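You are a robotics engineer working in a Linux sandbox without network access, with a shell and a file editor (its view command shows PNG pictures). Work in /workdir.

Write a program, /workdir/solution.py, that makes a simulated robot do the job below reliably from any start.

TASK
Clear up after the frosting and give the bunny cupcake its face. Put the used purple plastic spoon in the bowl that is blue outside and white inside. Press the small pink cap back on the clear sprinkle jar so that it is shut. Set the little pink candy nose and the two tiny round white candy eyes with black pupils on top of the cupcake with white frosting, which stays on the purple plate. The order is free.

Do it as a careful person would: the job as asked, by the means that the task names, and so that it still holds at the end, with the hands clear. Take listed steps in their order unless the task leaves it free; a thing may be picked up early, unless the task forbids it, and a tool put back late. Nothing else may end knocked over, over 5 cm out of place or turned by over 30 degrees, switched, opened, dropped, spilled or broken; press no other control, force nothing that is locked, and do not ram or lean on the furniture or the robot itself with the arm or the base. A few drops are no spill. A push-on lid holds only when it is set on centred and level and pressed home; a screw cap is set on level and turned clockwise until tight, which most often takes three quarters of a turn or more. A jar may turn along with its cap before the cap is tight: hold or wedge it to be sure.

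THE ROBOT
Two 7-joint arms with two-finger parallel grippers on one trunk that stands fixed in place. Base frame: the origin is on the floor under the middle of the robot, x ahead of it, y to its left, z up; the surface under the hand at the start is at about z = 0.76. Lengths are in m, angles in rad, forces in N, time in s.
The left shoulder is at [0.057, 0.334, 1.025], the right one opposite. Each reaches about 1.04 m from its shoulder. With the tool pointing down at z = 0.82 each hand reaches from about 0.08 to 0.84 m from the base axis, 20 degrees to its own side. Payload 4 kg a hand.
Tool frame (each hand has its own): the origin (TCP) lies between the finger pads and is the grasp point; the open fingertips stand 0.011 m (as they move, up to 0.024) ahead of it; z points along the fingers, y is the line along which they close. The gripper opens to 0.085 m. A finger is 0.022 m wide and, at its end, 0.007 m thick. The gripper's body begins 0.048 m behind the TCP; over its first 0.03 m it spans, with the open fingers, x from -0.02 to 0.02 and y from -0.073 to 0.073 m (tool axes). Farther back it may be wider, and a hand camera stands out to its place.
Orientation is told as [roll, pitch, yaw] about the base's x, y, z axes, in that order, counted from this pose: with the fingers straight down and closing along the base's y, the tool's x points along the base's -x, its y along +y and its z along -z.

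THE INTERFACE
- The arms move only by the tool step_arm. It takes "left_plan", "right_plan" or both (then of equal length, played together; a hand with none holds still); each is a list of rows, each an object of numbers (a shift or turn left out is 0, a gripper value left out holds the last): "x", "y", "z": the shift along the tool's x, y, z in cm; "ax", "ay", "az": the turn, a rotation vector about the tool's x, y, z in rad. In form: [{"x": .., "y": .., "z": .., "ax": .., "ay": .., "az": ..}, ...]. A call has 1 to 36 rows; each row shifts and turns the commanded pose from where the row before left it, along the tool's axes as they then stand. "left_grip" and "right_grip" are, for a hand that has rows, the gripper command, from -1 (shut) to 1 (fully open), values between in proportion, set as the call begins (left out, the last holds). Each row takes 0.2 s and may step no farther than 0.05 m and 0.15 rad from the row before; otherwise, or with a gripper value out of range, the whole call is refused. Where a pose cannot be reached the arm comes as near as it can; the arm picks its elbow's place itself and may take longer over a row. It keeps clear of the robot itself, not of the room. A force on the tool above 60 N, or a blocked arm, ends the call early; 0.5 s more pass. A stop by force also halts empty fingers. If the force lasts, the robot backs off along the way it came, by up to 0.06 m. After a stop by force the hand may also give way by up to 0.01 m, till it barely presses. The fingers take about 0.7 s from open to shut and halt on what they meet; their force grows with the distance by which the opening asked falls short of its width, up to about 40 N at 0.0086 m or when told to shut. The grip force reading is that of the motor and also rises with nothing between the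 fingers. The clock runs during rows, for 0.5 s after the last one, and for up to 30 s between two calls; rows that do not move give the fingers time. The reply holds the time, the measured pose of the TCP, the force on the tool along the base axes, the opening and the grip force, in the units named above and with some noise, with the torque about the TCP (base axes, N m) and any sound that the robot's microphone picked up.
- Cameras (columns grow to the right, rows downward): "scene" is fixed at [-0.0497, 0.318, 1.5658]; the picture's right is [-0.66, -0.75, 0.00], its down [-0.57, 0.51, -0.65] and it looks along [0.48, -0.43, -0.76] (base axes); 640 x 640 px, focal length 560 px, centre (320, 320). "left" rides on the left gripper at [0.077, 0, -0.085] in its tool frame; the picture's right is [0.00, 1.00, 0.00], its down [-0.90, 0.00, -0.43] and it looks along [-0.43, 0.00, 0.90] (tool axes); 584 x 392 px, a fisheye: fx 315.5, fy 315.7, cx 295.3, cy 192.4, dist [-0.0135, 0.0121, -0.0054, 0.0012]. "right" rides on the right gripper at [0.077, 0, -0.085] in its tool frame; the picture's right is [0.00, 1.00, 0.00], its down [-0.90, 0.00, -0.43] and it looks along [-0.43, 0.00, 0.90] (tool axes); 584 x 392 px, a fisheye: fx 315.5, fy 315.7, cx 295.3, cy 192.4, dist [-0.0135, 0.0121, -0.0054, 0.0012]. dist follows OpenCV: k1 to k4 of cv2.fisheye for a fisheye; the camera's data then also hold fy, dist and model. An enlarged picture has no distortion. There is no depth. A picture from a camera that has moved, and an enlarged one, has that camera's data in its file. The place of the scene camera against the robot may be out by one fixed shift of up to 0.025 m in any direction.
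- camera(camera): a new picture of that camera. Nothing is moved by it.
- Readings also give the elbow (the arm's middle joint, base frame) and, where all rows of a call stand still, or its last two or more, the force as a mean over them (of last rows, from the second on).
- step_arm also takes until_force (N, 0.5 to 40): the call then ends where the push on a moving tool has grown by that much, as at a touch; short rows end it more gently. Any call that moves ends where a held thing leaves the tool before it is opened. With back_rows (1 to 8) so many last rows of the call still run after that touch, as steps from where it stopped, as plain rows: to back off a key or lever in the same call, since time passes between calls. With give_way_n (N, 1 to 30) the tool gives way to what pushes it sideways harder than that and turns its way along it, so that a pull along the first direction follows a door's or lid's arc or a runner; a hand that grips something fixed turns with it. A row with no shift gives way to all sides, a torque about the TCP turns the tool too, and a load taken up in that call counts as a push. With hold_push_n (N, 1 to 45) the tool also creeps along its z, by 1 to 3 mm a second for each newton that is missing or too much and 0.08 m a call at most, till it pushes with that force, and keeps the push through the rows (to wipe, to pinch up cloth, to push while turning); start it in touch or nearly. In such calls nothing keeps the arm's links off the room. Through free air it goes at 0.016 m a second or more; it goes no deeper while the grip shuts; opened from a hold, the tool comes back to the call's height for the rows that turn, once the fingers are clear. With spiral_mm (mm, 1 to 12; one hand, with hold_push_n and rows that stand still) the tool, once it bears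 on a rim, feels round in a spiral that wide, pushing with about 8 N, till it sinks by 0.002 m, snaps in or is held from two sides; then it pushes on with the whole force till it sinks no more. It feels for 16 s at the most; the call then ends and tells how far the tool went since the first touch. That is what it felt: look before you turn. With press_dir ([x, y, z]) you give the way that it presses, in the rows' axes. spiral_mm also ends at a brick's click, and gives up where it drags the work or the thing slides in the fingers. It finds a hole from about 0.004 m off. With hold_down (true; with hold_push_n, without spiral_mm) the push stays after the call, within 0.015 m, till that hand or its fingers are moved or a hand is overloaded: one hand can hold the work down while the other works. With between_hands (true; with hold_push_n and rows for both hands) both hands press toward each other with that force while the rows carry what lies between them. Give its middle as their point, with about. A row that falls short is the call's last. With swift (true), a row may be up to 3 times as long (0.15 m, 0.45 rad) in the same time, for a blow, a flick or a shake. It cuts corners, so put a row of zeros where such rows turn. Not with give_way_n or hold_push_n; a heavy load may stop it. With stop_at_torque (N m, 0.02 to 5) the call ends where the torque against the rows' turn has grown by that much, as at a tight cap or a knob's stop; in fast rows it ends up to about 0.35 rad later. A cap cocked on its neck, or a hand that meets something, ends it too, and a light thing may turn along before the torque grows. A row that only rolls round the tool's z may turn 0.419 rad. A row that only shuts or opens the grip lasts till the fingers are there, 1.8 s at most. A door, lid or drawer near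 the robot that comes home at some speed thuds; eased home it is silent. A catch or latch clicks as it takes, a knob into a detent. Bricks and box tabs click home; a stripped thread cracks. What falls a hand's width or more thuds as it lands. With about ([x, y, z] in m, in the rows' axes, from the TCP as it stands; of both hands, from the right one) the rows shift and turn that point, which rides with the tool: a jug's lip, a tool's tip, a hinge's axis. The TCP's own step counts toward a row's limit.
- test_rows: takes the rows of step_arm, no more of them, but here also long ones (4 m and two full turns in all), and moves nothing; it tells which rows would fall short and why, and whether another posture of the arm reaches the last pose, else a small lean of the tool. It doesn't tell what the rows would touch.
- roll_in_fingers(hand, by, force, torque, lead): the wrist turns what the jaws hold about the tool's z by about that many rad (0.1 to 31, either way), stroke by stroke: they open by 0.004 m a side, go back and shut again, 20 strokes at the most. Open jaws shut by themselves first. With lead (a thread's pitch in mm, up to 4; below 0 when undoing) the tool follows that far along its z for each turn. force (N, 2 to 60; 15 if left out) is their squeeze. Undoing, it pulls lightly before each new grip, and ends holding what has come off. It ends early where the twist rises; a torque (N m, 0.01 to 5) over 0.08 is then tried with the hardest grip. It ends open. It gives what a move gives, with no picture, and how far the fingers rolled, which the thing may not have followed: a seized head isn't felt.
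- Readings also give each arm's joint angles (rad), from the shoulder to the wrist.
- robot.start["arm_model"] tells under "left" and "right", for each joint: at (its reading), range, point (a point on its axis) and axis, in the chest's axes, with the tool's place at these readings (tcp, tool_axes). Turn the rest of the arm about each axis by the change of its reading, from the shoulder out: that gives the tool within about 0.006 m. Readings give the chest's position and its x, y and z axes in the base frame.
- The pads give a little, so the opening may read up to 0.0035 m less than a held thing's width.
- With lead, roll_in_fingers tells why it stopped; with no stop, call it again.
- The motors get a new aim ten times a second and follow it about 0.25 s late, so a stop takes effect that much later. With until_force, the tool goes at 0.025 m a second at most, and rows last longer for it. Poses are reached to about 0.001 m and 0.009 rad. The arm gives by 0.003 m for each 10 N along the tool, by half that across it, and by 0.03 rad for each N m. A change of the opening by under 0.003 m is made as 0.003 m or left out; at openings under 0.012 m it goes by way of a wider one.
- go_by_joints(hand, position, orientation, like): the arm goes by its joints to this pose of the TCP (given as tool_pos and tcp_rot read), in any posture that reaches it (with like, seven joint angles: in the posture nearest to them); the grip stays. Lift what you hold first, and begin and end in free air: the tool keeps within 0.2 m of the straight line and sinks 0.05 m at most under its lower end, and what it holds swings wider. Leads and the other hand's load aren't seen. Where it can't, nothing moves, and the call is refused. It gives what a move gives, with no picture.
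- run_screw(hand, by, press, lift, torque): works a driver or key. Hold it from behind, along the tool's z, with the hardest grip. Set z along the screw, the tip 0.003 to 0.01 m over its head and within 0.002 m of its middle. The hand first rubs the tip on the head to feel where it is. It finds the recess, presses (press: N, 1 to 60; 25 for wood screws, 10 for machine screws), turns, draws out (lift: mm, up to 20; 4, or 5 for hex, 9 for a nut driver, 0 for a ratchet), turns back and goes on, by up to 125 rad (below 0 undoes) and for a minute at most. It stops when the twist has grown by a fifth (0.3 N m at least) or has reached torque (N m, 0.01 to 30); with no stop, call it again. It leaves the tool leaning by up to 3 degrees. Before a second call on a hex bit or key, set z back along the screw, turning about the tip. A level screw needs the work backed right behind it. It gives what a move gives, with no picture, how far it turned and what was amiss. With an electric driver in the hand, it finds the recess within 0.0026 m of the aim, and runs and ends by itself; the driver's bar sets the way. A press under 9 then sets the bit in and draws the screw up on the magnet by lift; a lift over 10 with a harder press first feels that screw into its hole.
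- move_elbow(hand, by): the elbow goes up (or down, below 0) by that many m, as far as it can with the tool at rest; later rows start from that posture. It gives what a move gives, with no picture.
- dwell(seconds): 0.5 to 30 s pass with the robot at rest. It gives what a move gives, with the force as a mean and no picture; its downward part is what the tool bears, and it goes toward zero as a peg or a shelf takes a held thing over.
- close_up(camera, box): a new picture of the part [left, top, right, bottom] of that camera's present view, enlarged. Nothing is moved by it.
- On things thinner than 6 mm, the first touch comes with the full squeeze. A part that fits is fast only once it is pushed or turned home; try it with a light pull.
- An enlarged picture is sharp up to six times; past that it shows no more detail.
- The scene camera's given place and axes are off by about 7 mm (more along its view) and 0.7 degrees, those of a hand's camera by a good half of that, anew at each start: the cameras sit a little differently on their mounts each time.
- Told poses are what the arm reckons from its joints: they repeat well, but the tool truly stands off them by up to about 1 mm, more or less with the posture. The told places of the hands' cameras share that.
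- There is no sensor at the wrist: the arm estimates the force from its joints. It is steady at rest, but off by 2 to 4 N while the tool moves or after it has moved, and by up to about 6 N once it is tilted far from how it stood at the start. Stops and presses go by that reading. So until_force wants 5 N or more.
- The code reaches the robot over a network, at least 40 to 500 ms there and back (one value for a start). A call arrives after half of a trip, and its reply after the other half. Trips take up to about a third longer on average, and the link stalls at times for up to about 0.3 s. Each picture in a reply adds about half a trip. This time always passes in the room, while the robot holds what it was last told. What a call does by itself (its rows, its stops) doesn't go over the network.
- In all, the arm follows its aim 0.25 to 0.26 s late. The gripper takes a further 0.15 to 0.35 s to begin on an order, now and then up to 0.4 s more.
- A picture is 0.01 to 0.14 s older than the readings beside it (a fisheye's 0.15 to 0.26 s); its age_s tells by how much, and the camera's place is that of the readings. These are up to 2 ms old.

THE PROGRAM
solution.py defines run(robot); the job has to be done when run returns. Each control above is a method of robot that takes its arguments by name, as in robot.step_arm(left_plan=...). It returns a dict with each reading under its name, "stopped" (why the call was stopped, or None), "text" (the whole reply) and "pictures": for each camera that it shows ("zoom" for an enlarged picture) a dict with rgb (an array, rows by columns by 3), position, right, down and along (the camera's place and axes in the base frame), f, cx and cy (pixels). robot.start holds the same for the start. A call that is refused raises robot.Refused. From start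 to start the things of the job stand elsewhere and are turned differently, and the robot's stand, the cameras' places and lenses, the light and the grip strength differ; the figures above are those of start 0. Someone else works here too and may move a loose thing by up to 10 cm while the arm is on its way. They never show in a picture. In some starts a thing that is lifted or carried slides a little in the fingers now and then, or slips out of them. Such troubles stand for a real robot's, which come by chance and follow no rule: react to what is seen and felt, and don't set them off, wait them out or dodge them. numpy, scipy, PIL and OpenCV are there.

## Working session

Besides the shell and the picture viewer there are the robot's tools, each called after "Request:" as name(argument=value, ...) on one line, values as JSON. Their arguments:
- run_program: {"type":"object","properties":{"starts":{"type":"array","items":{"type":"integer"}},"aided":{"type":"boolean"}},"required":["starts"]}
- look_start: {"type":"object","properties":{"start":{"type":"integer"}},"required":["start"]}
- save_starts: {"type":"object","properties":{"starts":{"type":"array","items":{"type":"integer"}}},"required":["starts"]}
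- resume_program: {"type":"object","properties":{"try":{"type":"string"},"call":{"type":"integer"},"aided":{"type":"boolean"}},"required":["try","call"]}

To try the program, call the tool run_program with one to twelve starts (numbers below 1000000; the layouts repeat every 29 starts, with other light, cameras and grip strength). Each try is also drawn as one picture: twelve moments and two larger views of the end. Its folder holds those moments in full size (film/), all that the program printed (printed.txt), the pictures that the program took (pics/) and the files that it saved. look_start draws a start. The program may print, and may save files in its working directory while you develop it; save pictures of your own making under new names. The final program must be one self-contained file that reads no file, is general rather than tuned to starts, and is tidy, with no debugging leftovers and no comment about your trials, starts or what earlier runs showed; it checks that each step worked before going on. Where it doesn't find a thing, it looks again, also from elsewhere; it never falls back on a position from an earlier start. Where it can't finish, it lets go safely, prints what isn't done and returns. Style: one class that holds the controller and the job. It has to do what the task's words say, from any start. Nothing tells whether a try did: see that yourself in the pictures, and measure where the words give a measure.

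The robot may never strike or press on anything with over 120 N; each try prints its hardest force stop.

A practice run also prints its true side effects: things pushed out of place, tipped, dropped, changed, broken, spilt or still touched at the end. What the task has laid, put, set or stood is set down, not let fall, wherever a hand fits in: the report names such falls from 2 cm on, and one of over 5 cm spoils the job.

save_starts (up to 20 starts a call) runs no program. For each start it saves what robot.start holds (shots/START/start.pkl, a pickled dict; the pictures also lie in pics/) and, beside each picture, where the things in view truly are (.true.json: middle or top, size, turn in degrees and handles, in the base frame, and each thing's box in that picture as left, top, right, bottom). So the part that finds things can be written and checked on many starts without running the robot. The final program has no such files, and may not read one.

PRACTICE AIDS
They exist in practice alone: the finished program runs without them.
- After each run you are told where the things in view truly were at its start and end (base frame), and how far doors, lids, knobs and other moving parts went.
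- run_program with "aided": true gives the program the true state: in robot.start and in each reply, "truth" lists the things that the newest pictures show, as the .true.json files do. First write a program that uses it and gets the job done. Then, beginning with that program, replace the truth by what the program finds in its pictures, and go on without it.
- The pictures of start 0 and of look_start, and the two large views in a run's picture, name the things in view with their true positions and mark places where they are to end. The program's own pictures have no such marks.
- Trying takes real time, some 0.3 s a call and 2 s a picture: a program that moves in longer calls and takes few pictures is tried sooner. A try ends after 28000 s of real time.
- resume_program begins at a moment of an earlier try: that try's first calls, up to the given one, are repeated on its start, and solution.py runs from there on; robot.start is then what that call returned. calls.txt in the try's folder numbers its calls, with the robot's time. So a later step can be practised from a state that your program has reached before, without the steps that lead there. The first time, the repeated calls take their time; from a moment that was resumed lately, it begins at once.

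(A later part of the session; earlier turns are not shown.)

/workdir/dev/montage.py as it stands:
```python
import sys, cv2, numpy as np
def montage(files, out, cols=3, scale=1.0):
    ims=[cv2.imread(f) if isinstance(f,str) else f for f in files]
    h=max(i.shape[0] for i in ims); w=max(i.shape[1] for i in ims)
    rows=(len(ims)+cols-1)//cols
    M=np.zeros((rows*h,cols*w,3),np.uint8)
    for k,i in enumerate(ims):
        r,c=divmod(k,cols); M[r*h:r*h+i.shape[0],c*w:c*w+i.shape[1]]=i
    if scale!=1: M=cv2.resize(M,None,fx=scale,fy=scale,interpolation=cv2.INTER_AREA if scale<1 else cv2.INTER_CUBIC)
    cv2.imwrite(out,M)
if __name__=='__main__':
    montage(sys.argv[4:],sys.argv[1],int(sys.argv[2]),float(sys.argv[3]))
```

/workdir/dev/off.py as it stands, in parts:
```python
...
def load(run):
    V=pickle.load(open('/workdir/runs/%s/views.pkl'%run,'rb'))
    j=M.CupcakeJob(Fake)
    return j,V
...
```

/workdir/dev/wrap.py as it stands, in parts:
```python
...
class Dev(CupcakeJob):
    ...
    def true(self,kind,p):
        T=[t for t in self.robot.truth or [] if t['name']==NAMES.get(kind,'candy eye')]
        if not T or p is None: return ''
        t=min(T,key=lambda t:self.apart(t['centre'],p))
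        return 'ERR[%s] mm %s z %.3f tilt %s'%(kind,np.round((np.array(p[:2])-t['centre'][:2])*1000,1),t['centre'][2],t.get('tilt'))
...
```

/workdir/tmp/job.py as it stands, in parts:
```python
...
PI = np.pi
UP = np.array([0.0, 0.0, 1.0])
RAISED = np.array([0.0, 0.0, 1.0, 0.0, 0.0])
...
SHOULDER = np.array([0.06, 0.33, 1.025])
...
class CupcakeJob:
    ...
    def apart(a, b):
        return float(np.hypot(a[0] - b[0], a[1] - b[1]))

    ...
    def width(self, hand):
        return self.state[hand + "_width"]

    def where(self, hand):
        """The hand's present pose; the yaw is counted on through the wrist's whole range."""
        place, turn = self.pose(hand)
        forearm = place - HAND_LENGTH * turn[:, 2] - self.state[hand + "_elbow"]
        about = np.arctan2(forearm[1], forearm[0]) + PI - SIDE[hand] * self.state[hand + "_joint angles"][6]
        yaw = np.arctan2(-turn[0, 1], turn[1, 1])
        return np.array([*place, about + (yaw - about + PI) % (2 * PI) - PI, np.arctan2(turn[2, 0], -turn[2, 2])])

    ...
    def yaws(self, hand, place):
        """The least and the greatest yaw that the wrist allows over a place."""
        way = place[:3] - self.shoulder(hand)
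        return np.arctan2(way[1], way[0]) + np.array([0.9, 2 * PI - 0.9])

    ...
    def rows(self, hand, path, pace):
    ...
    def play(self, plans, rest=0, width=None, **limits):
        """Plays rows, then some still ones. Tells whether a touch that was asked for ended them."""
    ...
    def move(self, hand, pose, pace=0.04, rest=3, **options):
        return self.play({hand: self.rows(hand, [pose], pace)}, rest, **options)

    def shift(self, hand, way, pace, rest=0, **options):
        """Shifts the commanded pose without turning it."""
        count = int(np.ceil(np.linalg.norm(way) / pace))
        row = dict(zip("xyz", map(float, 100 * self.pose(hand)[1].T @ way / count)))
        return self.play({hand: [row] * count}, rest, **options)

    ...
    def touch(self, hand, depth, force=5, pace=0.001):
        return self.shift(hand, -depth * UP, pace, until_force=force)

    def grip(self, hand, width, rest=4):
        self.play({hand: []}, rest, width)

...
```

```bash
cd /workdir; cat src/50_job* src/90_run*; cat dev/build.sh dev/wrap.py dev/lg.sh
```

```text
    # ---------------------------------------------------------------- taking and letting go

    def lose(self):
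        """Notes that the load has left the hand, and over which place."""
        if self.load:
            place, turn = self.pose(self.load["hand"])
            self.known[self.load["kind"]].insert(0, place + turn @ self.load["at"])
        self.load = None

    def close_on(self, hand, kind):
        """Shuts the fingers. An eye springs out of a firm grip, so it is pinched a little tighter each time."""
        asked = GRIPS[kind][1]
        for step in range(8 if kind == "eye" else 1):
            if step:
                self.grip(hand, 0.014, rest=2)
            self.grip(hand, asked - 0.0001 * step)
            if self.state[hand + "_grasp_force"] > (0.8 if kind == "eye" else 4) and self.width(hand) > asked:
                return
        raise RuntimeError("the fingers shut on nothing")

    def pick(self, hand, kind, place, stances):
        """Takes a thing from the table in the best of these stances, and sees that it came along."""
        (radius, height), (opening, asked, look) = SIZE[kind], GRIPS[kind]

        def pose_at(place, yaw, lean):
            return self.holding(np.append(place[:2], TABLE), yaw, lean, self.tips(hand, opening, lean))

        pose = self.best_pose(hand, [pose_at(place, *stance) for stance in stances], opening,
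                              (place, min(radius, 0.03) + 0.006))
        self.hover(hand, self.in_reach(hand, pose + look * RAISED), 0.06 if kind == "spoon" else opening)
        seen = self.measure(hand, kind, place)
        if seen is None or self.apart(seen, place) > 0.01:
            raise RuntimeError("the %s has been moved" % kind)
        pose = pose_at(seen, *pose[3:])
        self.move(hand, pose + (height + 0.006) * RAISED, pace=0.015, width=opening)
        self.lower(hand, pose + 0.005 * RAISED)
        self.settle(hand, pose + 0.005 * RAISED)
        if not self.touch(hand, 0.012) or self.where(hand)[2] > pose[2] + 0.0045:
            raise RuntimeError("the fingers did not come down beside the %s" % kind)
        if kind not in FACE:
            self.shift(hand, (self.reach(asked + 0.004) - self.reach(opening) + 0.001) * UP, 0.005)
        self.close_on(hand, kind)
        tcp, turn = self.pose(hand)
        middle = np.append(seen[:2], TABLE + height / 2)
        angles = np.linspace(0, 2 * PI, 24)
        outline = radius * np.column_stack([np.cos(angles), np.sin(angles), 0 * angles])
        if kind == "spoon":
            outline = np.outer(np.linspace(-radius, radius, 24), self.spoon_way)
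        self.load = {"hand": hand, "kind": kind, "home": self.where(hand), "at": (middle - tcp) @ turn,
                     "shape": (middle - tcp + outline - height / 2 * UP) @ turn}
        self.known[kind] = [other for other in self.known[kind] if self.apart(other, seen) > 0.011]
        self.rise(hand, 0.014, pace=0.005)
        self.check_load()

    def check_load(self, view=None):
        """Sees where the load sits in the fingers now."""
        hand, kind = self.load["hand"], self.load["kind"]
        place, turn = self.pose(hand)
        guess = place + turn @ self.load["at"]
        if kind in FACE:
            view = self.zoom(hand, guess, 0.018)
            found = self.candies(view, "blank" if kind == "eye" and self.overturned else kind, guess, 0.005)
        elif kind == "cap":
            found = self.measure_cap(view or self.zoom(hand, guess, 0.05), guess)[:1]
        else:
            found = [guess] if self.width(hand) > 0.008 else []
        if not found or found[0] is None:
            raise RuntimeError("the %s does not sit right in the fingers" % kind)
        self.load["at"] = (found[0] - place) @ turn

    def let_go(self, hand, opening, by):
        self.load = None
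        self.grip(hand, opening)
        self.rise(hand, by, pace=0.01)

    def put_back(self):
        """Sets the load down where it was taken."""
        hand, kind, home = (self.load[key] for key in ("hand", "kind", "home"))
        if self.apart(self.where(hand), home) > 0.005:
            self.travel(hand, home + 0.02 * RAISED)
        if not self.move(hand, home + 0.006 * RAISED, pace=0.005, until_force=9):
            self.touch(hand, 0.007)
        self.lose()
        self.let_go(hand, GRIPS[kind][0], 0.02)

    def recover(self):
        """Leaves both hands empty and in free air."""
        for _ in range(3):
            try:
                if self.load:
                    self.put_back()
                for hand in HANDS:
                    if self.where(hand)[2] < 0.9:
                        self.let_go(hand, self.width(hand) + 0.008, 0.905 - self.where(hand)[2])
                return
            except (RuntimeError, self.robot.Refused) as trouble:
                print("While backing off:", trouble)

    # ---------------------------------------------------------------- the job

    def over_jar(self, hand, jar, leans, offset):
        """The best pose that holds a point of the tool a little over the jar's mouth."""
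        poses = [self.holding(jar + 0.022 * UP, yaw, lean, offset) for yaw, lean in self.stances(hand, jar, leans)]
        return self.best_pose(hand, poses, GRIPS["cap"][0], (jar, 0.04))

    def centre_cap(self, hand, gap):
        """Brings the held cap over the jar's axis, gap above the rim. Tells whether the jar was there."""
        view = self.zoom(hand, self.known["jar"][0], 0.06)
        jar = self.measure_jar(view, self.known["jar"][0], 0.012)
        if jar is None:
            return False
        self.known["jar"][0] = jar
        self.check_load(view)
        pose = self.holding(jar + (gap + 0.005) * UP, *self.where(hand)[3:], self.load["at"])
        self.move(hand, pose, pace=0.005)
        self.settle(hand, pose)
        return True

    def set_cap(self, hand):
        for _ in range(3):
            self.hover(hand, self.over_jar(hand, self.known["jar"][0], [self.load["home"][4]], self.load["at"]))
            if self.centre_cap(hand, 0.006) and self.centre_cap(hand, 0.003):
                break
            self.find("jar", hand)
        else:
            raise RuntimeError("the jar's place could not be measured")
        self.touch(hand, 0.012, force=6)
        self.touch(hand, 0.012, force=20)
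        self.let_go(hand, GRIPS["cap"][0], 0.025)

    def press_cap(self, hand):
        """Presses on the cap's middle with the fingertips, ever harder, till it is heard to snap home."""
        jar = self.known["jar"][0]
        yaw, lean = self.where(hand)[3:]
        corner = np.array([-0.011 * np.sign(lean) * (abs(lean) > 0.03), self.middle[hand], self.reach(0.02)])
        self.move(hand, self.holding(jar + 0.014 * UP, yaw, lean, corner), pace=0.01, width=0.02)
        free = self.state[hand + "_force"][2]
        self.touch(hand, 0.02, force=6)
        for _ in range(10):
            push = self.state[hand + "_force"][2] - free
            if self.snapped or push > 47:
                break
            self.shift(hand, -min(10, 52 - push) / 3300 * UP, 0.001, rest=1)
        self.rise(hand, 0.03, pace=0.01)

    def shut_jar(self):
        hand, jar = self.find("jar", partner="cap")
        lean = self.over_jar(hand, jar, (0, 0.07, 0.13, 0.2, 0.28), np.array([0, 0, 0.017]))[4]
        cap = self.find("cap", hand)[1]
        self.pick(hand, "cap", cap, self.stances(hand, cap, [lean]))
        self.snapped = False
        self.set_cap(hand)
        self.press_cap(hand)
        if not self.snapped:
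            raise RuntimeError("the cap did not snap home")
        self.finished.add("cap")

    def read_face(self, hand, cake):
        top = np.append(cake[:2], TABLE + SIZE["cupcake"][1] + 0.001)
        view = self.zoom(hand, top, 0.05)
        self.face = {kind: self.candies(view, kind, top, 0.034) for kind in FACE}
        self.finished -= set(FACE)
        self.finished |= {kind for kind in FACE if len(self.face[kind]) >= len(FACE[kind])}

    def add_candy(self, kind):
        hand, place = self.find(kind, partner="cupcake")
        self.pick(hand, kind, place, self.stances(hand, place))
        for _ in range(3):
            cake = self.find("cupcake", hand)[1]
            slots = [np.append(cake[:2] + slot, TABLE + SIZE["cupcake"][1] + SIZE[kind][1] / 2 + 0.0015) for slot in FACE[kind]]
            slot = max(slots, key=lambda slot: min([self.apart(slot, other) for other in sum(self.face.values(), [])] + [1]))
            stances = self.stances(hand, cake, [self.load["home"][4]])
            pose = self.best_pose(hand, [self.holding(slot, *stance, self.load["at"]) for stance in stances], 0.016, (cake, 0.04))
            self.hover(hand, pose + 0.018 * RAISED)
            again = self.measure(hand, "cupcake", cake)
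            if again is not None and self.apart(again, cake) < 0.012:
                break
        else:
            raise RuntimeError("the cupcake's place could not be measured")
        self.check_load()
        self.lower(hand, self.holding(slot, *pose[3:], self.load["at"]))
        self.let_go(hand, self.width(hand) + 0.006, 0.02)
        before = len(self.face[kind])
        self.move(hand, self.where(hand) + np.append(0.02 * UP - 0.02 * self.pose(hand)[1][:, 0], [0, 0]), width=0.06)
        self.read_face(hand, cake)
        if len(self.face[kind]) <= before:
            self.known[kind].insert(0, slot)
            raise RuntimeError("the %s is not seen on the cupcake" % kind)

    def stow_spoon(self):
        """Lays the spoon into the bowl head first, leaning as it will come to rest."""
        hand, spoon = self.find("spoon", partner="bowl")
        heading = np.arctan2(self.spoon_way[1], self.spoon_way[0])
        self.pick(hand, "spoon", spoon, [(heading + PI * half, 0) for half in range(-2, 4)])
        head = self.spoon_way @ self.pose(hand)[1][:, 0]
        bowl = self.find("bowl", hand)[1]
        poses = [self.holding(np.append(bowl[:2], TABLE + 0.046) - 0.027 * head * self.turn(yaw)[:, 0], yaw, lean, self.load["at"])
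                 for yaw, lean in self.stances(hand, bowl, [-0.52 * head])]
        pose = self.best_pose(hand, poses, 0.03, (bowl, SIZE["bowl"][0] + 0.015))
        self.hover(hand, pose + 0.075 * RAISED)
        self.move(hand, pose + 0.02 * RAISED, pace=0.01, rest=0)
        self.touch(hand, 0.035, pace=0.002)
        self.let_go(hand, 0.03, 0.09)
        self.finished.add("spoon")

    def run(self):
        steps = {"cap": (self.shut_jar, "the jar is not shut"),
                 "nose": (lambda: self.add_candy("nose"), "the nose is not on the cupcake"),
                 "eye": (lambda: self.add_candy("eye"), "an eye is not on the cupcake"),
                 "spoon": (self.stow_spoon, "the spoon is not in the bowl")}
        tries = {"cap": 3, "nose": 3, "eye": 5, "spoon": 3}
        while todo := [name for name in steps if name not in self.finished and tries[name]]:
            tries[todo[0]] -= 1
            try:
                if self.votes is None:
                    self.survey()
                steps[todo[0]][0]()
            except (RuntimeError, self.robot.Refused) as trouble:
                print("At the %s: %s" % (todo[0], trouble))
                self.recover()
        for hand in HANDS:
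            self.park(hand)
        for name, (_, undone) in steps.items():
            if name not in self.finished:
                print("Not done:", undone)


def run(robot):
    CupcakeJob(robot).run()
#!/bin/bash
# build.sh final | dev [extra.py]
cd /workdir
if [ "$1" = final ]; then cat src/[0-9]*.py > solution.py; else cat src/[0-8]*.py dev/wrap.py $2 > solution.py; fi
python3 -c "import ast;ast.parse(open('solution.py').read())" && wc -l solution.py


# ======== development wrapper
import pickle, time, traceback
NAMES={'cap':'jar cap','jar':'sprinkle jar','bowl':'cereal bowl','cupcake':'frosted cupcake','nose':'candy nose','eye':'candy eye','spoon':'plastic spoon'}
def fmt(x):
    if isinstance(x,np.ndarray): return '['+' '.join('%.4f'%v for v in x.ravel()[:6])+']'
    if isinstance(x,(float,np.floating)): return '%.4f'%x
    if isinstance(x,dict): return '{..}'
    if isinstance(x,(list,tuple)): return '('+', '.join(fmt(v) for v in x[:4])+(' ..' if len(x)>4 else '')+')'
    return str(x)
class Spy:
    def __init__(s,robot):
        s.r=robot; s.start=robot.start; s.Refused=robot.Refused; s.n=0; s.f=open('log.txt','w'); s.truth=robot.start.get('truth'); s.depth=0; s.seen={}
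    def log(s,*a): print('  '*s.depth+' '.join(fmt(x) for x in a),file=s.f,flush=True)
    def __getattr__(s,name):
        def call(**k):
            s.n+=1
            rep=getattr(s.r,name)(**k)
            if rep.get('pictures') and rep.get('truth') is not None: s.truth=rep['truth']
            if 'left_tool_pos' in rep:
                extra=[l[:110] for l in rep['text'].split('\n') if not l.startswith(('left_','right_','chest','time_s','truth','left joints','right joints'))]
                for h in HANDS:
                    if h+'_plan' in k or k.get('hand')==h:
                        s.log('#%d'%s.n,h[0],'t%.1f'%rep['time_s'],'n%d'%len(k.get(h+'_plan',[])),np.array(rep[h+'_tool_pos']),'F',rep[h+'_force'].__repr__(),'w',rep[h+'_width'],'g%.1f'%rep[h+'_grasp_force'],*extra)
            return rep
        return call
class Dev(CupcakeJob):
    views=[]
    def picture(self,hand,reply):
        v=super().picture(hand,reply)
        keep={k:x for k,x in v.items() if not(isinstance(x,np.ndarray) and x.ndim==2 and x.shape[0]>10)}
        keep.update(truth=reply.get('truth'),call=self.robot.n,tag='/'.join(self.stack),load=dict(self.load) if self.load else None)
        self.views.append(keep); self.robot.log('#%d'%self.robot.n,'VIEW',len(self.views)-1)
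        return v
    def true(self,kind,p):
        T=[t for t in self.robot.truth or [] if t['name']==NAMES.get(kind,'candy eye')]
        if not T or p is None: return ''
        t=min(T,key=lambda t:self.apart(t['centre'],p))
        return 'ERR[%s] mm %s z %.3f tilt %s'%(kind,np.round((np.array(p[:2])-t['centre'][:2])*1000,1),t['centre'][2],t.get('tilt'))
def spy(name,after=None):
    base=getattr(CupcakeJob,name)
    def f(self,*a,**k):
        r=self.robot; r.log('>',name,*[x for x in a if not isinstance(x,dict)]); r.depth+=1; self.stack.append(name); t=time.process_time()
        try: out=base(self,*a,**k)
        except Exception as e:
            r.log('!!',type(e).__name__,str(e)[:150]); raise
        finally: r.depth-=1; self.stack.pop()
        if after: r.log('<',name,out,*after(self,out,*a),'cpu%.1f'%(time.process_time()-t))
        return out
    setattr(Dev,name,f)
Dev.stack=[]
for n in ('find','pick','put_back','recover','set_cap','press_cap','shut_jar','add_candy','stow_spoon','lose','let_go','centre_cap','peer','close_on','read_face','check_load','park'):
    if hasattr(CupcakeJob,n): spy(n)
spy('survey',lambda s,o:['middle',s.middle['left'],s.middle['right']]+['\n      %s %s %s'%(k,fmt(v),'') for k,v in s.known.items()])
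spy('measure',lambda s,o,h,kind,*a:[s.true(kind,o)])
spy('measure_jar',lambda s,o,*a:[s.true('jar',o),'fit',getattr(s,'fit','')])
spy('measure_cap',lambda s,o,*a:[s.true('cap',o[0]),'fit',getattr(s,'fit','')])
spy('candies',lambda s,o,v,kind,*a:[s.true(kind,p) for p in o]+['fit',getattr(s,'fit','')])
spy('best_pose',lambda s,o,*a:[])
def run(robot):
    job=Dev(Spy(robot))
    try: MAIN(job)
    finally:
        pickle.dump(dict(views=job.views,mount=job.mount,gain=job.gain,middle=job.middle,known=job.known,votes=job.votes),open('views.pkl','wb'))
def MAIN(job): job.run()
#!/bin/bash
# lg.sh run pattern
sed -e 's/\(left\|right\) joints allow a turn about the tool.s z of: \[[^]]*\]//g' -e 's/^ *//' /workdir/runs/$1/log.txt | grep -E "$2" | cut -c1-${3:-170}
```

```bash
cd /workdir; cat dev/off.py; ls runs; ls shots; nproc
```

```text
import sys,pickle,glob,time,importlib.util,numpy as np,cv2
sys.path.insert(0,'/workdir/dev')
from montage import montage
def load_code():
    src=''.join(open(f).read() for f in sorted(glob.glob('/workdir/src/[0-8]*.py')))
    open('/workdir/tmp/job.py','w').write(src)
    spec=importlib.util.spec_from_file_location('job','/workdir/tmp/job.py'); m=importlib.util.module_from_spec(spec); spec.loader.exec_module(m); return m
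M=load_code()
class Fake: 
    start=pickle.load(open('/workdir/shots/0/start.pkl','rb'))
RUNS=['005_start29','005_start3','005_start12']+['011_start%d'%i for i in (31,4,34,35,7,11,42,44)]
def load(run):
    V=pickle.load(open('/workdir/runs/%s/views.pkl'%run,'rb'))
    j=M.CupcakeJob(Fake)
    return j,V
def truth(V,name):
    out=[]
    for v in V:
        for t in v.get('truth') or []:
            if t['name']==name and all(np.linalg.norm(np.array(t['centre'])-o['centre'])>0.004 for o in out): out.append(t)
    return out
def ready(run):
    j,V=load(run); j.mount=pickle.load(open('/workdir/tmp/cal.pkl','rb'))[run]
    S=[v for v in V if v['tag']=='survey' or (run.startswith('005') and 'dist' in v and v['hand']!='scene')]
    for v in S:
        v['clear']=j.clear_mask(v)
        if hasattr(j,'prepare'): j.prepare(v)
    j.views=S
    return j,S,V
def job_of(run):
    D=pickle.load(open('/workdir/runs/%s/views.pkl'%run,'rb')); j=M.CupcakeJob(Fake)
    j.mount=D['mount']; j.middle=D['middle']; j.known=D['known']; j.votes=D['votes']
    return j,D['views']
def near(v,name,p):
    T=[t for t in v['truth'] or [] if t['name']==name]
    return min(T,key=lambda t:np.hypot(t['centre'][0]-p[0],t['centre'][1]-p[1])) if T else None
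def draw(j,v,im,pts,col=(0,255,0)):
    for p in j.pixels(v,np.asarray(pts).reshape(-1,3)): cv2.circle(im,(int(p[0]*16),int(p[1]*16)),14,col,-1,cv2.LINE_AA,4)

def strip(v): return {k:x for k,x in v.items() if not(isinstance(x,np.ndarray) and x.ndim==2 and x.shape[0]>10)}
def dataset(name):
    """calibrated job + views; the first ten (or tagged) are the survey"""
    import os
    f='/workdir/tmp/ds_%s.pkl'%name
    j=M.CupcakeJob(Fake)
    if not os.path.exists(f):
        D=pickle.load(open('/workdir/runs/%s/views.pkl'%name,'rb'))
        if isinstance(D,dict) and 'gain' in D: j.mount,j.gain,V=D['mount'],D['gain'],D['views']; S=list(range(10))
        else:
            V=D['views'] if isinstance(D,dict) else [v for v in D if v['hand']!='scene']
            S=list(range(10)) if isinstance(D,dict) else [i for i,v in enumerate(V) if v['tag']=='survey' or (name.startswith('005') and 'dist' in v)]
            for v in V: v['position']=v['tool'][0]+j.axes(v)@j.lens[v['hand']]['from_tcp']
            j.calibrate([j.prepare(V[i]) for i in S])
        pickle.dump((j.mount,j.gain,[strip(v) for v in V],S),open(f,'wb'))
    j.mount,j.gain,V,S=pickle.load(open(f,'rb'))
    return j,[V[i] for i in S],V
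ALL=RUNS+['013_start%d'%s for s in (1,29,4,13)]
003_start0
004_start29
004_start3
005_start12
005_start29
005_start3
006_start12
007_start29
008_start29
009_start29
010_start1
010_start10
010_start37
010_start8
011_start11
011_start31
011_start34
011_start35
011_start4
011_start42
011_start44
011_start7
012_start29
013_start1
013_start13
013_start29
013_start4
0
1
10
11
12
13
14
15
16
17
18
2
3
4
5
6
7
8
9
2
```

View /workdir/start0/pics/000_scene.png

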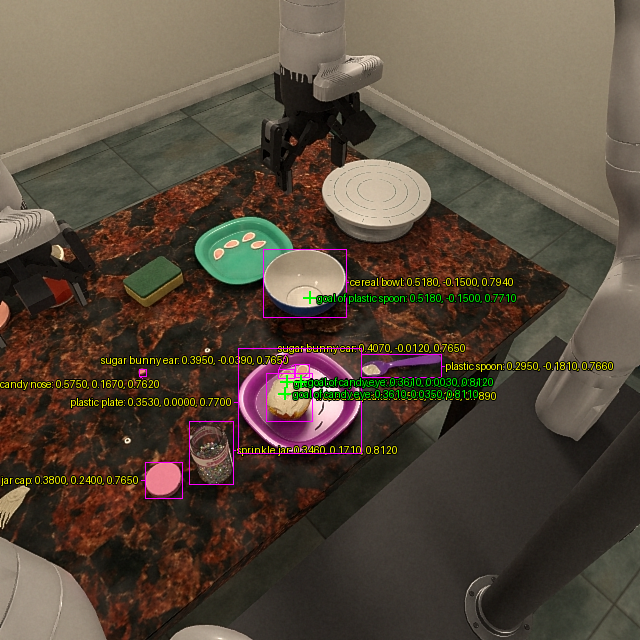

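```bash
cd /workdir; grep -h "out of reach" runs/013_*/log.txt | grep -v '!!' | sed -e 's/\(left\|right\) joints allow a turn about the tool.s z of: \[[^]]*\]//g' -e 's/^ *//' | cut -c1-300 | head -12; ls runs/013_start4; grep -h "left the tool" runs/013_*/log.txt | grep -v '!!' | sed -e 's/^ *//' | cut -c1-250 | head; python3 -c "
import pickle
s=pickle.load(open('shots/0/start.pkl','rb'))
for j in s['arm_model']['left']['joints'] if 'joints' in s['arm_model']['left'] else s['arm_model']['left']: print(j)
"; for r in 013_start1 013_start4 013_start13 013_start29; do echo $r; dev/lg.sh $r 'w 0.00[67]' 110 | cut -d' ' -f1-3,12- | head -12; done
```

```text
#258 r t446.5 n17 [0.5407 -0.2511 1.0118] F [-2.5, -1.4, 2.3] w 0.0296 g0.0 right hand out of reach, approached as far as the arm can: row 4 (row 4: joint 6 at its end (1 is at the shoul 
#268 r t533.9 n8 [0.1762 0.3553 0.9274] F [-0.9, -1.3, 0.0] w 0.0149 g23.8 right hand out of reach, approached as far as the arm can: row 4 (row 4: the arm would meet the other arm; sho 
#269 r t535.2 n36 [0.1762 0.3555 0.9279] F [-1.0, -1.2, 0.2] w 0.0149 g24.3 right hand out of reach, approached as far as the arm can: row 2 (row 2: the arm would meet the other arm; sho 
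#270 r t536.5 n36 [0.1761 0.3555 0.9278] F [-0.8, -0.9, 0.2] w 0.0149 g23.4 right hand out of reach, approached as far as the arm can: row 2 (row 2: the arm would meet the other arm; sho 
#271 r t537.8 n36 [0.1762 0.3556 0.9278] F [-1.1, -1.1, -0.1] w 0.0149 g23.8 right hand out of reach, approached as far as the arm can: row 2 (row 2: the arm would meet the other arm; sho 
#272 r t539.1 n36 [0.1762 0.3554 0.9276] F [-0.7, -0.5, 0.1] w 0.0149 g24.1 right hand out of reach, approached as far as the arm can: row 2 (row 2: the arm would meet the other arm; sho 
#273 r t540.4 n36 [0.1762 0.3556 0.9279] F [-1.3, -1.2, -0.1] w 0.0149 g23.8 right hand out of reach, approached as far as the arm can: row 2 (row 2: the arm would meet the other arm; sho 
#274 r t541.7 n36 [0.1761 0.3554 0.9276] F [-1.5, -1.5, 0.2] w 0.0149 g23.7 right hand out of reach, approached as far as the arm can: row 2 (row 2: the arm would meet the other arm; sho 
#275 r t543.0 n36 [0.1761 0.3554 0.9276] F [-1.7, -1.2, -0.1] w 0.0149 g23.7 right hand out of reach, approached as far as the arm can: row 2 (row 2: the arm would meet the other arm; sho 
#276 r t544.3 n36 [0.1762 0.3555 0.9276] F [-1.3, -1.2, 0.1] w 0.0149 g23.8 right hand out of reach, approached as far as the arm can: row 2 (row 2: the arm would meet the other arm; sho 
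#277 r t545.6 n36 [0.1761 0.3553 0.9274] F [-1.9, -0.8, 0.4] w 0.0149 g23.5 right hand out of reach, approached as far as the arm can: row 2 (row 2: the arm would meet the other arm; sho 
#278 r t546.7 n36 [0.1761 0.3554 0.9275] F [-2.1, -0.7, 0.4] w 0.0149 g22.9 right hand out of reach, approached as far as the arm can: row 1 (row 1: the arm would meet the other arm; sho 
calls.txt
film
film.png
log.txt
pics
printed.txt
solution.py
views.pkl
#229 l t467.4 n4 [0.6477 0.1923 0.7847] F [-0.1, 0.2, -1.1] w 0.0081 g0.1 left joints allow a turn about the tool's z of: [4.538, -2.618] stops so far: 1, the hardest at 60 N stopped in row 3 (left hand): the held thing left the tool; the commanded p
#136 l t279.7 n21 [0.4796 0.0558 0.8557] F [-0.7, -0.8, -1.1] w 0.0007 g1.4 left joints allow a turn about the tool's z of: [2.618, -5.236] stopped in row 7 (left hand): the held thing left the tool; the commanded pose is now the measured one
at
range
point
axis
slides
tcp
tool_axes
013_start1
013_start4
#137 l t281.4 w 0.0079 g0.0 
#138 l t283.8 w 0.0079 g0.1 
#167 l t334.2 w 0.0079 g0.0 
#169 l t338.2 w 0.0077 g0.1 
#171 l t341.8 w 0.0077 g0.1 
#173 l t345.5 w 0.0072 g0.1 
#175 l t349.0 w 0.0065 g0.0 
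#177 l t352.4 w 0.0065 g0.2 
#179 l t355.9 w 0.0072 g0.1 
#181 l t359.6 w 0.0067 g0.1 
013_start13
#156 l t329.9 w 0.0078 g0.8 
#193 l t400.6 w 0.0070 g1.1  stops so far: 1, the hardest at 60 N
#197 l t407.9 w 0.0063 g0.3  stops so far: 1, the hardest at 60 N
#223 l t457.2 w 0.0070 g2.4  stops so far: 1, the hardest at 60 N
#227 l t464.1 w 0.0070 g2.6  stops so far: 1, the hardest at 60 
#247 l t503.8 w 0.0067 g0.0  stops so far: 1, the hardest at 60 
#249 l t507.5 w 0.0078 g0.1  stops so far: 1, the hardest at 60 
#251 l t511.1 w 0.0078 g0.0  stops so far: 1, the hardest at 60 
#253 l t514.7 w 0.0070 g0.1  stops so far: 1, the hardest at 60 
#257 l t521.8 w 0.0063 g0.1  stops so far: 1, the hardest at 60 
013_start29
```

```bash
cd /workdir; python3 -c "
import pickle
s=pickle.load(open('shots/0/start.pkl','rb'))
print(s['arm_model']['left']['range'])
print(s.keys())
"; for r in 013_start13 013_start4; do echo == $r; dev/lg.sh $r '.' 125 | awk '/> close_on/{p=1} p{print} /> check_load|!!/{p=0}' | grep -v VIEW | sed -e 's/stops so far.*N//' | head -60; done; tail -5 runs/013_start4/calls.txt | cut -c1-200
```

```text
[[-3.05433, 3.05433], [-2.19911, 2.19911], [-3.05433, 3.05433], [0.03491, 2.53073], [-3.05433, 3.05433], [-2.04204, 2.04204], [-3.05433, 3.05433]]
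dict_keys(['stopped', 'text', 'time_s', 'left_tool_pos', 'left_tcp_rot', 'left_force', 'left_ft_torque', 'left_width', 'left_grasp_force', 'left_joint angles', 'left_elbow', 'right_tool_pos', 'right_tcp_rot', 'right_force', 'right_ft_torque', 'right_width', 'right_grasp_force', 'right_joint angles', 'right_elbow', 'chest position', 'chest axes', 'pictures', 'arm_model'])
== 013_start13
> close_on left cap
#35 l t75.8 n4 [0.3771 0.1419 0.7821] F [0.1, -0.1, -0.9] w 0.0536 g19.2 
#36 l t77.9 n6 [0.3772 0.1418 0.7960] F [-0.4, 0.0, 0.3] w 0.0536 g18.9 
> check_load
> close_on left cap
#59 l t126.4 n4 [0.3774 0.1430 0.7819] F [0.3, -0.1, 0.1] w 0.0536 g19.3 
#60 l t128.5 n6 [0.3775 0.1434 0.7955] F [-0.4, 0.2, -0.3] w 0.0536 g19.4 
> check_load
> close_on left cap
#81 l t173.4 n4 [0.3786 0.1441 0.7820] F [1.3, 0.0, 0.0] w 0.0536 g19.0 
#82 l t175.4 n6 [0.3790 0.1439 0.7958] F [0.2, 0.3, -1.4] w 0.0536 g19.0 
> check_load
> close_on right nose
#100 r t215.5 n4 [0.5626 -0.0835 0.7842] F [0.3, 0.1, 0.2] w 0.0118 g21.7 
#101 r t217.6 n6 [0.5629 -0.0839 0.7979] F [0.3, -0.8, -0.4] w 0.0118 g21.4 
> check_load
> close_on right nose
#118 r t250.7 n4 [0.5630 -0.0816 0.7840] F [0.4, -1.4, 0.8] w 0.0118 g17.7 
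#119 r t252.8 n6 [0.5627 -0.0813 0.7980] F [0.1, 0.5, -1.6] w 0.0118 g18.2 
> check_load
> close_on right nose
#136 r t284.9 n4 [0.5625 -0.0806 0.7846] F [0.9, 0.0, 2.2] w 0.0111 g19.0 
#137 r t286.9 n6 [0.5628 -0.0806 0.7978] F [0.4, 0.4, -1.4] w 0.0107 g18.9 
> check_load
> close_on left eye
#156 l t329.9 n4 [0.6407 0.1947 0.7850] F [-0.5, -0.3, 2.4] w 0.0078 g0.8 
#157 l t331.4 n2 [0.6406 0.1948 0.7840] F [-1.3, -0.4, 0.8] w 0.0141 g0.5 
#158 l t332.7 n4 [0.6416 0.1947 0.7870] F [-0.6, 0.4, 0.6] w 0.0059 g0.1   stopped in row
!! RuntimeError stopped in row 2 (left hand): the force on the tool passed its limit at 60 N (the readings are from after the
> close_on left eye
#171 l t358.3 n4 [0.6456 0.1916 0.7843] F [-1.2, 0.3, 0.0] w 0.0085 g1.0  
#172 l t360.4 n6 [0.6458 0.1913 0.7977] F [-1.8, 0.7, 0.2] w 0.0085 g1.3  
> check_load
> close_on left eye
#189 l t393.2 n4 [0.6469 0.1926 0.7844] F [-0.7, 0.6, 2.5] w 0.0085 g0.3  
#190 l t394.7 n2 [0.6471 0.1922 0.7842] F [-0.1, -0.2, 3.2] w 0.0141 g0.1  
#191 l t396.8 n4 [0.6477 0.1928 0.7840] F [-0.9, 0.5, 1.3] w 0.0085 g0.3  
#192 l t398.5 n2 [0.6477 0.1928 0.7840] F [-1.0, 0.4, 1.2] w 0.0144 g0.1  
#193 l t400.6 n4 [0.6480 0.1929 0.7854] F [-0.1, 0.3, 3.0] w 0.0070 g1.1  
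#194 l t402.3 n2 [0.6472 0.1931 0.7842] F [-1.7, 0.6, -0.2] w 0.0141 g0.2  
#195 l t404.4 n4 [0.6472 0.1930 0.7844] F [-1.8, 0.7, 0.1] w 0.0085 g0.0  
#196 l t405.9 n2 [0.6472 0.1931 0.7843] F [-1.8, 0.7, -0.3] w 0.0141 g0.0  
#197 l t407.9 n4 [0.6479 0.1929 0.7859] F [-1.0, 0.9, 2.4] w 0.0063 g0.3  
#198 l t409.7 n2 [0.6468 0.1926 0.7842] F [-1.0, 0.6, 0.4] w 0.0144 g0.1  
#199 l t411.6 n4 [0.6468 0.1926 0.7843] F [-1.4, 0.3, -0.2] w 0.0081 g2.4  
#200 l t413.7 n6 [0.6472 0.1924 0.7977] F [-0.9, 0.2, -0.1] w 0.0081 g2.4  
> check_load
> close_on left eye
#217 l t446.6 n4 [0.6472 0.1924 0.7842] F [-0.4, -1.1, -0.1] w 0.0081 g0.1  
#218 l t448.3 n2 [0.6472 0.1925 0.7842] F [-0.4, -1.2, -0.5] w 0.0141 g0.0  
#219 l t450.1 n4 [0.6468 0.1920 0.7842] F [-0.5, -0.8, -0.3] w 0.0081 g0.2  
#220 l t451.6 n2 [0.6468 0.1920 0.7842] F [-0.5, -0.7, -0.3] w 0.0141 g0.1  
#221 l t453.5 n4 [0.6468 0.1920 0.7842] F [-0.4, -0.7, -0.3] w 0.0081 g0.1  
#222 l t455.2 n2 [0.6468 0.1920 0.7842] F [-0.5, -0.6, -0.3] w 0.0141 g0.1  
#223 l t457.2 n4 [0.6469 0.1920 0.7850] F [0.5, -0.6, 1.8] w 0.0070 g2.4  
#224 l t458.7 n2 [0.6468 0.1920 0.7842] F [-0.8, -0.2, 0.7] w 0.0141 g0.1  
#225 l t460.6 n4 [0.6469 0.1920 0.7843] F [-0.4, -0.3, -0.1] w 0.0081 g0.4  
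#226 l t462.1 n2 [0.6468 0.1920 0.7843] F [-0.5, -0.5, -0.2] w 0.0141 g0.1  
#227 l t464.1 n4 [0.6470 0.1920 0.7853] F [-0.2, -0.1, 1.0] w 0.0070 g2.6  
#228 l t465.8 n2 [0.6470 0.1918 0.7842] F [-1.0, 0.4, -0.7] w 0.0137 g0.1  
== 013_start4
> close_on left nose
#128 l t265.6 n4 [0.6137 0.2100 0.7842] F [-1.2, 0.5, 0.2] w 0.0120 g16.0 
#129 l t267.6 n6 [0.6138 0.2100 0.7979] F [0.9, 0.8, 0.5] w 0.0120 g15.9 
> check_load
> close_on left eye
#167 l t334.2 n4 [0.6583 0.1199 0.7876] F [-0.3, -0.9, 5.0] w 0.0079 g0.0 
#168 l t336.3 n2 [0.6583 0.1200 0.7879] F [0.0, -0.4, -0.4] w 0.0139 g0.1 
#169 l t338.2 n4 [0.6583 0.1200 0.7881] F [0.4, -0.1, -0.6] w 0.0077 g0.1 
#170 l t339.8 n2 [0.6583 0.1199 0.7877] F [1.1, -1.3, -0.1] w 0.0137 g0.0 
#171 l t341.8 n4 [0.6583 0.1199 0.7881] F [2.1, -1.9, 0.9] w 0.0077 g0.1 
#172 l t343.5 n2 [0.6583 0.1199 0.7879] F [1.1, -1.4, 2.4] w 0.0137 g0.0 
#173 l t345.5 n4 [0.6583 0.1199 0.7881] F [1.1, -1.6, 0.3] w 0.0072 g0.1 
#174 l t346.9 n2 [0.6582 0.1198 0.7880] F [0.8, -1.6, 2.3] w 0.0139 g0.1 
#175 l t349.0 n4 [0.6582 0.1197 0.7881] F [1.0, -1.5, 0.5] w 0.0065 g0.0 
#176 l t350.4 n2 [0.6583 0.1198 0.7879] F [0.7, -2.3, 2.3] w 0.0144 g0.0 
#177 l t352.4 n4 [0.6582 0.1198 0.7881] F [0.5, -1.6, 0.2] w 0.0065 g0.2 
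#178 l t353.9 n2 [0.6584 0.1199 0.7880] F [1.1, -1.1, 2.1] w 0.0137 g0.3 
#179 l t355.9 n4 [0.6583 0.1199 0.7881] F [0.6, -1.0, 0.4] w 0.0072 g0.1 
#180 l t357.6 n2 [0.6584 0.1200 0.7879] F [-0.1, -0.8, 2.7] w 0.0144 g0.1 
#181 l t359.6 n4 [0.6583 0.1200 0.7875] F [0.3, -1.0, -0.3] w 0.0067 g0.1 
!! RuntimeError the fingers shut on nothing
> close_on left eye
#207 l t409.8 n4 [0.4884 0.2855 0.7843] F [-0.7, -0.5, -0.9] w 0.0084 g0.4 
#208 l t411.4 n2 [0.4884 0.2854 0.7843] F [-0.7, -0.7, -1.1] w 0.0144 g0.1 
#209 l t413.5 n4 [0.4884 0.2854 0.7843] F [-0.7, -0.5, -0.9] w 0.0084 g2.8 
#210 l t415.5 n6 [0.4879 0.2858 0.7979] F [-0.1, -0.4, -0.2] w 0.0084 g3.0 
> check_load
> close_on left eye
#227 l t446.1 n4 [0.4891 0.2863 0.7842] F [-1.7, -0.6, 0.4] w 0.0084 g1.0 
#228 l t448.2 n6 [0.4887 0.2865 0.7983] F [-0.8, -1.1, -0.5] w 0.0084 g0.1 
> check_load
> close_on left eye
#245 l t478.7 n4 [0.4892 0.2883 0.7842] F [0.0, -2.0, 2.8] w 0.0084 g3.5 
#246 l t480.7 n6 [0.4898 0.2888 0.7983] F [-0.4, 1.2, -0.4] w 0.0084 g3.3 
> check_load
> close_on right spoon
#263 r t517.3 n4 [0.3504 -0.2780 0.7847] F [-0.7, -1.0, 0.4] w 0.0149 g24.1 
#264 r t519.4 n6 [0.3503 -0.2778 0.7992] F [-1.2, 0.0, -0.5] w 0.0149 g24.0 
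> check_load
274 541.7 s step_arm
275 543.0 s step_arm
276 544.3 s step_arm
277 545.6 s step_arm
278 546.7 s step_arm
```

```bash
cd /workdir; cat > dev/x_eye.py <<'EOF'

def MAIN(job):
    r=job.robot; h='left'; job.middle={h:0.0}
    out=open('eye.txt','w')
    def say(*a): print(*a,file=out,flush=True)
    def eyes():
        T=r.camera(camera=h)['truth']; return [t for t in T if t['name']=='candy eye'],T
    T=r.start['truth']; E=[t for t in T if t['name']=='candy eye']
    big=[t for t in T if t['name'] in('sprinkle jar','plastic plate','cereal bowl')]
    E.sort(key=lambda e:-min(job.apart(e['centre'],b['centre']) for b in big))
    job.move('right',np.array([0.36,-0.44,1.04,PI,0]))
    state=dict(p=np.array(E[0]['centre']),rest=[np.array(e['centre']) for e in E[1:]])
    def go(p):
        w=job.where(h); 
        if w[2]<0.9: job.move(h,w+(0.92-w[2])*RAISED)
        jar=min(big,key=lambda b:job.apart(b['centre'],p))['centre']; az=np.arctan2(p[1]-jar[1],p[0]-jar[0])
        lo,hi=job.yaws(h,p); ys=np.linspace(lo+.5,hi-.5,40); yaw=ys[np.argmax(-np.cos(ys-az))]
        job.move(h,np.array([p[0],p[1],0.92,yaw,0]),width=0.018); job.move(h,np.array([p[0],p[1],0.81,yaw,0]),pace=0.02); return yaw
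    yaw=go(state['p'])
    S=lambda:'w%.4f g%4.1f z%.4f fz%4.1f'%(job.width(h),job.state[h+'_grasp_force'],job.where(h)[2],job.state[h+'_force'][2])
    for a in (.0082,.0080,.0078,.0076,.0074,.0072):
        job.grip(h,0.018,2); job.grip(h,a,3); say('air',a,S())
    plan=[(0,.0078),(3,.0078),(6,.0078),(0,.0076),(3,.0076),(6,.0076),(0,.0080),(3,.0080),(3,.0074),(6,.0074),('roll',0)]*2
    for press,a in plan:
        try:
            p=state['p']; pose=np.array([p[0],p[1],0.7843,yaw,0])
            job.move(h,pose+0.005*RAISED,pace=0.008,width=0.018)
            job.touch(h,0.012); z0=job.where(h)[2]
            if press=='roll':
                job.state=r.roll_in_fingers(hand=h,by=-0.3,force=3,lead=-1); s1=S()+' '+' '.join(l[:150] for l in job.state['text'].split('\n') if not l.startswith(('left_','right_','chest','time_s','truth','left joints','right joints')))
            else:
                if press: job.shift(h,-press/1000*UP,0.002,rest=1); job.grip(h,0.0115,2)
                job.grip(h,a,3); s1=S()
            job.move(h,pose+0.012*RAISED,pace=0.003,rest=1); s2=S()
            job.play({h:job.rows(h,[pose+[0.02,0.02,0.025,0.2,0],pose+0.02*RAISED],0.028)},2); s3=S()
        except (RuntimeError,r.Refused) as e:
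            s1=S()+' '+str(e)[:90]; s2=s3=''
            job.grip(h,0.018); job.move(h,job.where(h)+0.03*RAISED)
        E,T=eyes(); e=min(E,key=lambda e:job.apart(e['centre'],p)) if E else None
        held=bool(e and e['centre'][2]>0.772)
        say('P',press,a,'z0 %.4f'%z0,'|',s1,'|',s2[:13],'|',s3[:13],'HELD' if held else 'no', e and (np.round((np.array(e['centre'])-p)*1000,1).tolist(),e.get('tilt')))
        if held:
            try: job.move(h,pose+0.0015*RAISED,pace=0.006,rest=2)
            except RuntimeError as e: say('  down:',str(e)[:80])
            job.grip(h,0.018,2); job.move(h,pose+0.02*RAISED,pace=0.01,rest=1)
            E,T=eyes(); e=min(E,key=lambda e:job.apart(e['centre'],p)) if E else None
        if e is None or (e.get('tilt') or 0)>30 or job.apart(e['centre'],p)>0.02:
            if e is not None and (e.get('tilt') or 0)<=30 and e['centre'][2]<0.7635 and min(job.apart(e['centre'],b['centre']) for b in big)>0.07: state['p']=np.array(e['centre'])
            elif state['rest']: state['p']=state['rest'].pop()
            else: say('no eye left'); break
            say('  moving on'); yaw=go(state['p'])
        else: state['p']=np.array(e['centre'])
EOF
dev/build.sh dev dev/x_eye.py; python3 - <<'EOF'
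import pickle,json,glob
for s in (2,5,6,9):
    T=json.load(open('/workdir/shots/%d/pics/000_scene.true.json'%s))
    T=T if isinstance(T,list) else T.get('things',T)
    print(s,[(t['name'][:9],t['centre'][:2]) for t in T if t['name'] in('candy eye','sprinkle jar','jar cap')])
print([t for t in T if t['name']=='candy eye'][0])
EOF
grep -h "tilt" runs/013_start13/log.txt | tail -3 | cut -c1-200
```

```text
1154 solution.py
2 [('sprinkle ', [0.394, 0.26]), ('jar cap', [0.43, 0.14])]
5 [('sprinkle ', [0.469, 0.398]), ('candy eye', [0.373, 0.19]), ('jar cap', [0.43, 0.24])]
6 [('sprinkle ', [0.615, 0.217]), ('jar cap', [0.43, 0.19])]
9 [('sprinkle ', [0.523, 0.275]), ('candy eye', [0.738, 0.276]), ('jar cap', [0.48, 0.19])]
{'name': 'candy eye', 'centre': [0.738, 0.276, 0.762], 'size': [0.009, 0.009, 0.004], 'yaw': 116.0, 'tilt': 0, 'foot_top_z': [0.76, 0.764], 'box': [276, 574, 283, 581]}
    < measure [0.3157 -0.2906 0.7650] ERR[spoon] mm [-1.3  0.4] z 0.766 tilt 0 cpu0.0
    < measure [0.3148 -0.2906 0.7650] ERR[spoon] mm [-2.2  0.4] z 0.766 tilt 0 cpu0.1
    < measure [0.5106 -0.2477 0.8280] ERR[bowl] mm [-8.4  2.3] z 0.794 tilt 0 cpu0.0
```

```bash
cd /workdir; python3 - <<'EOF'
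s=open('dev/x_eye.py').read()
s=s.replace("""    T=r.start['truth']; E=[t for t in T if t['name']=='candy eye']
""","""    T=list(r.start['truth'])
    job.move('right',np.array([0.36,-0.44,1.04,PI,0]))
    for q in ([0.5,0.2,1.05,1.5*PI,0],[0.58,0.2,1.05,PI,0]):
        job.move(h,np.array(q)); T+=[t for t in eyes()[1] if all(t['name']!=o['name'] or job.apart(t['centre'],o['centre'])>0.004 for o in T)]
    E=[t for t in T if t['name']=='candy eye' and job.apart(t['centre'],SHOULDER)<0.66]
""").replace("""    job.move('right',np.array([0.36,-0.44,1.04,PI,0]))
    state=""","""    state=""")
open('dev/x_eye.py','w').write(s)
EOF
dev/build.sh dev dev/x_eye.py
```

```text
1157 solution.py
```

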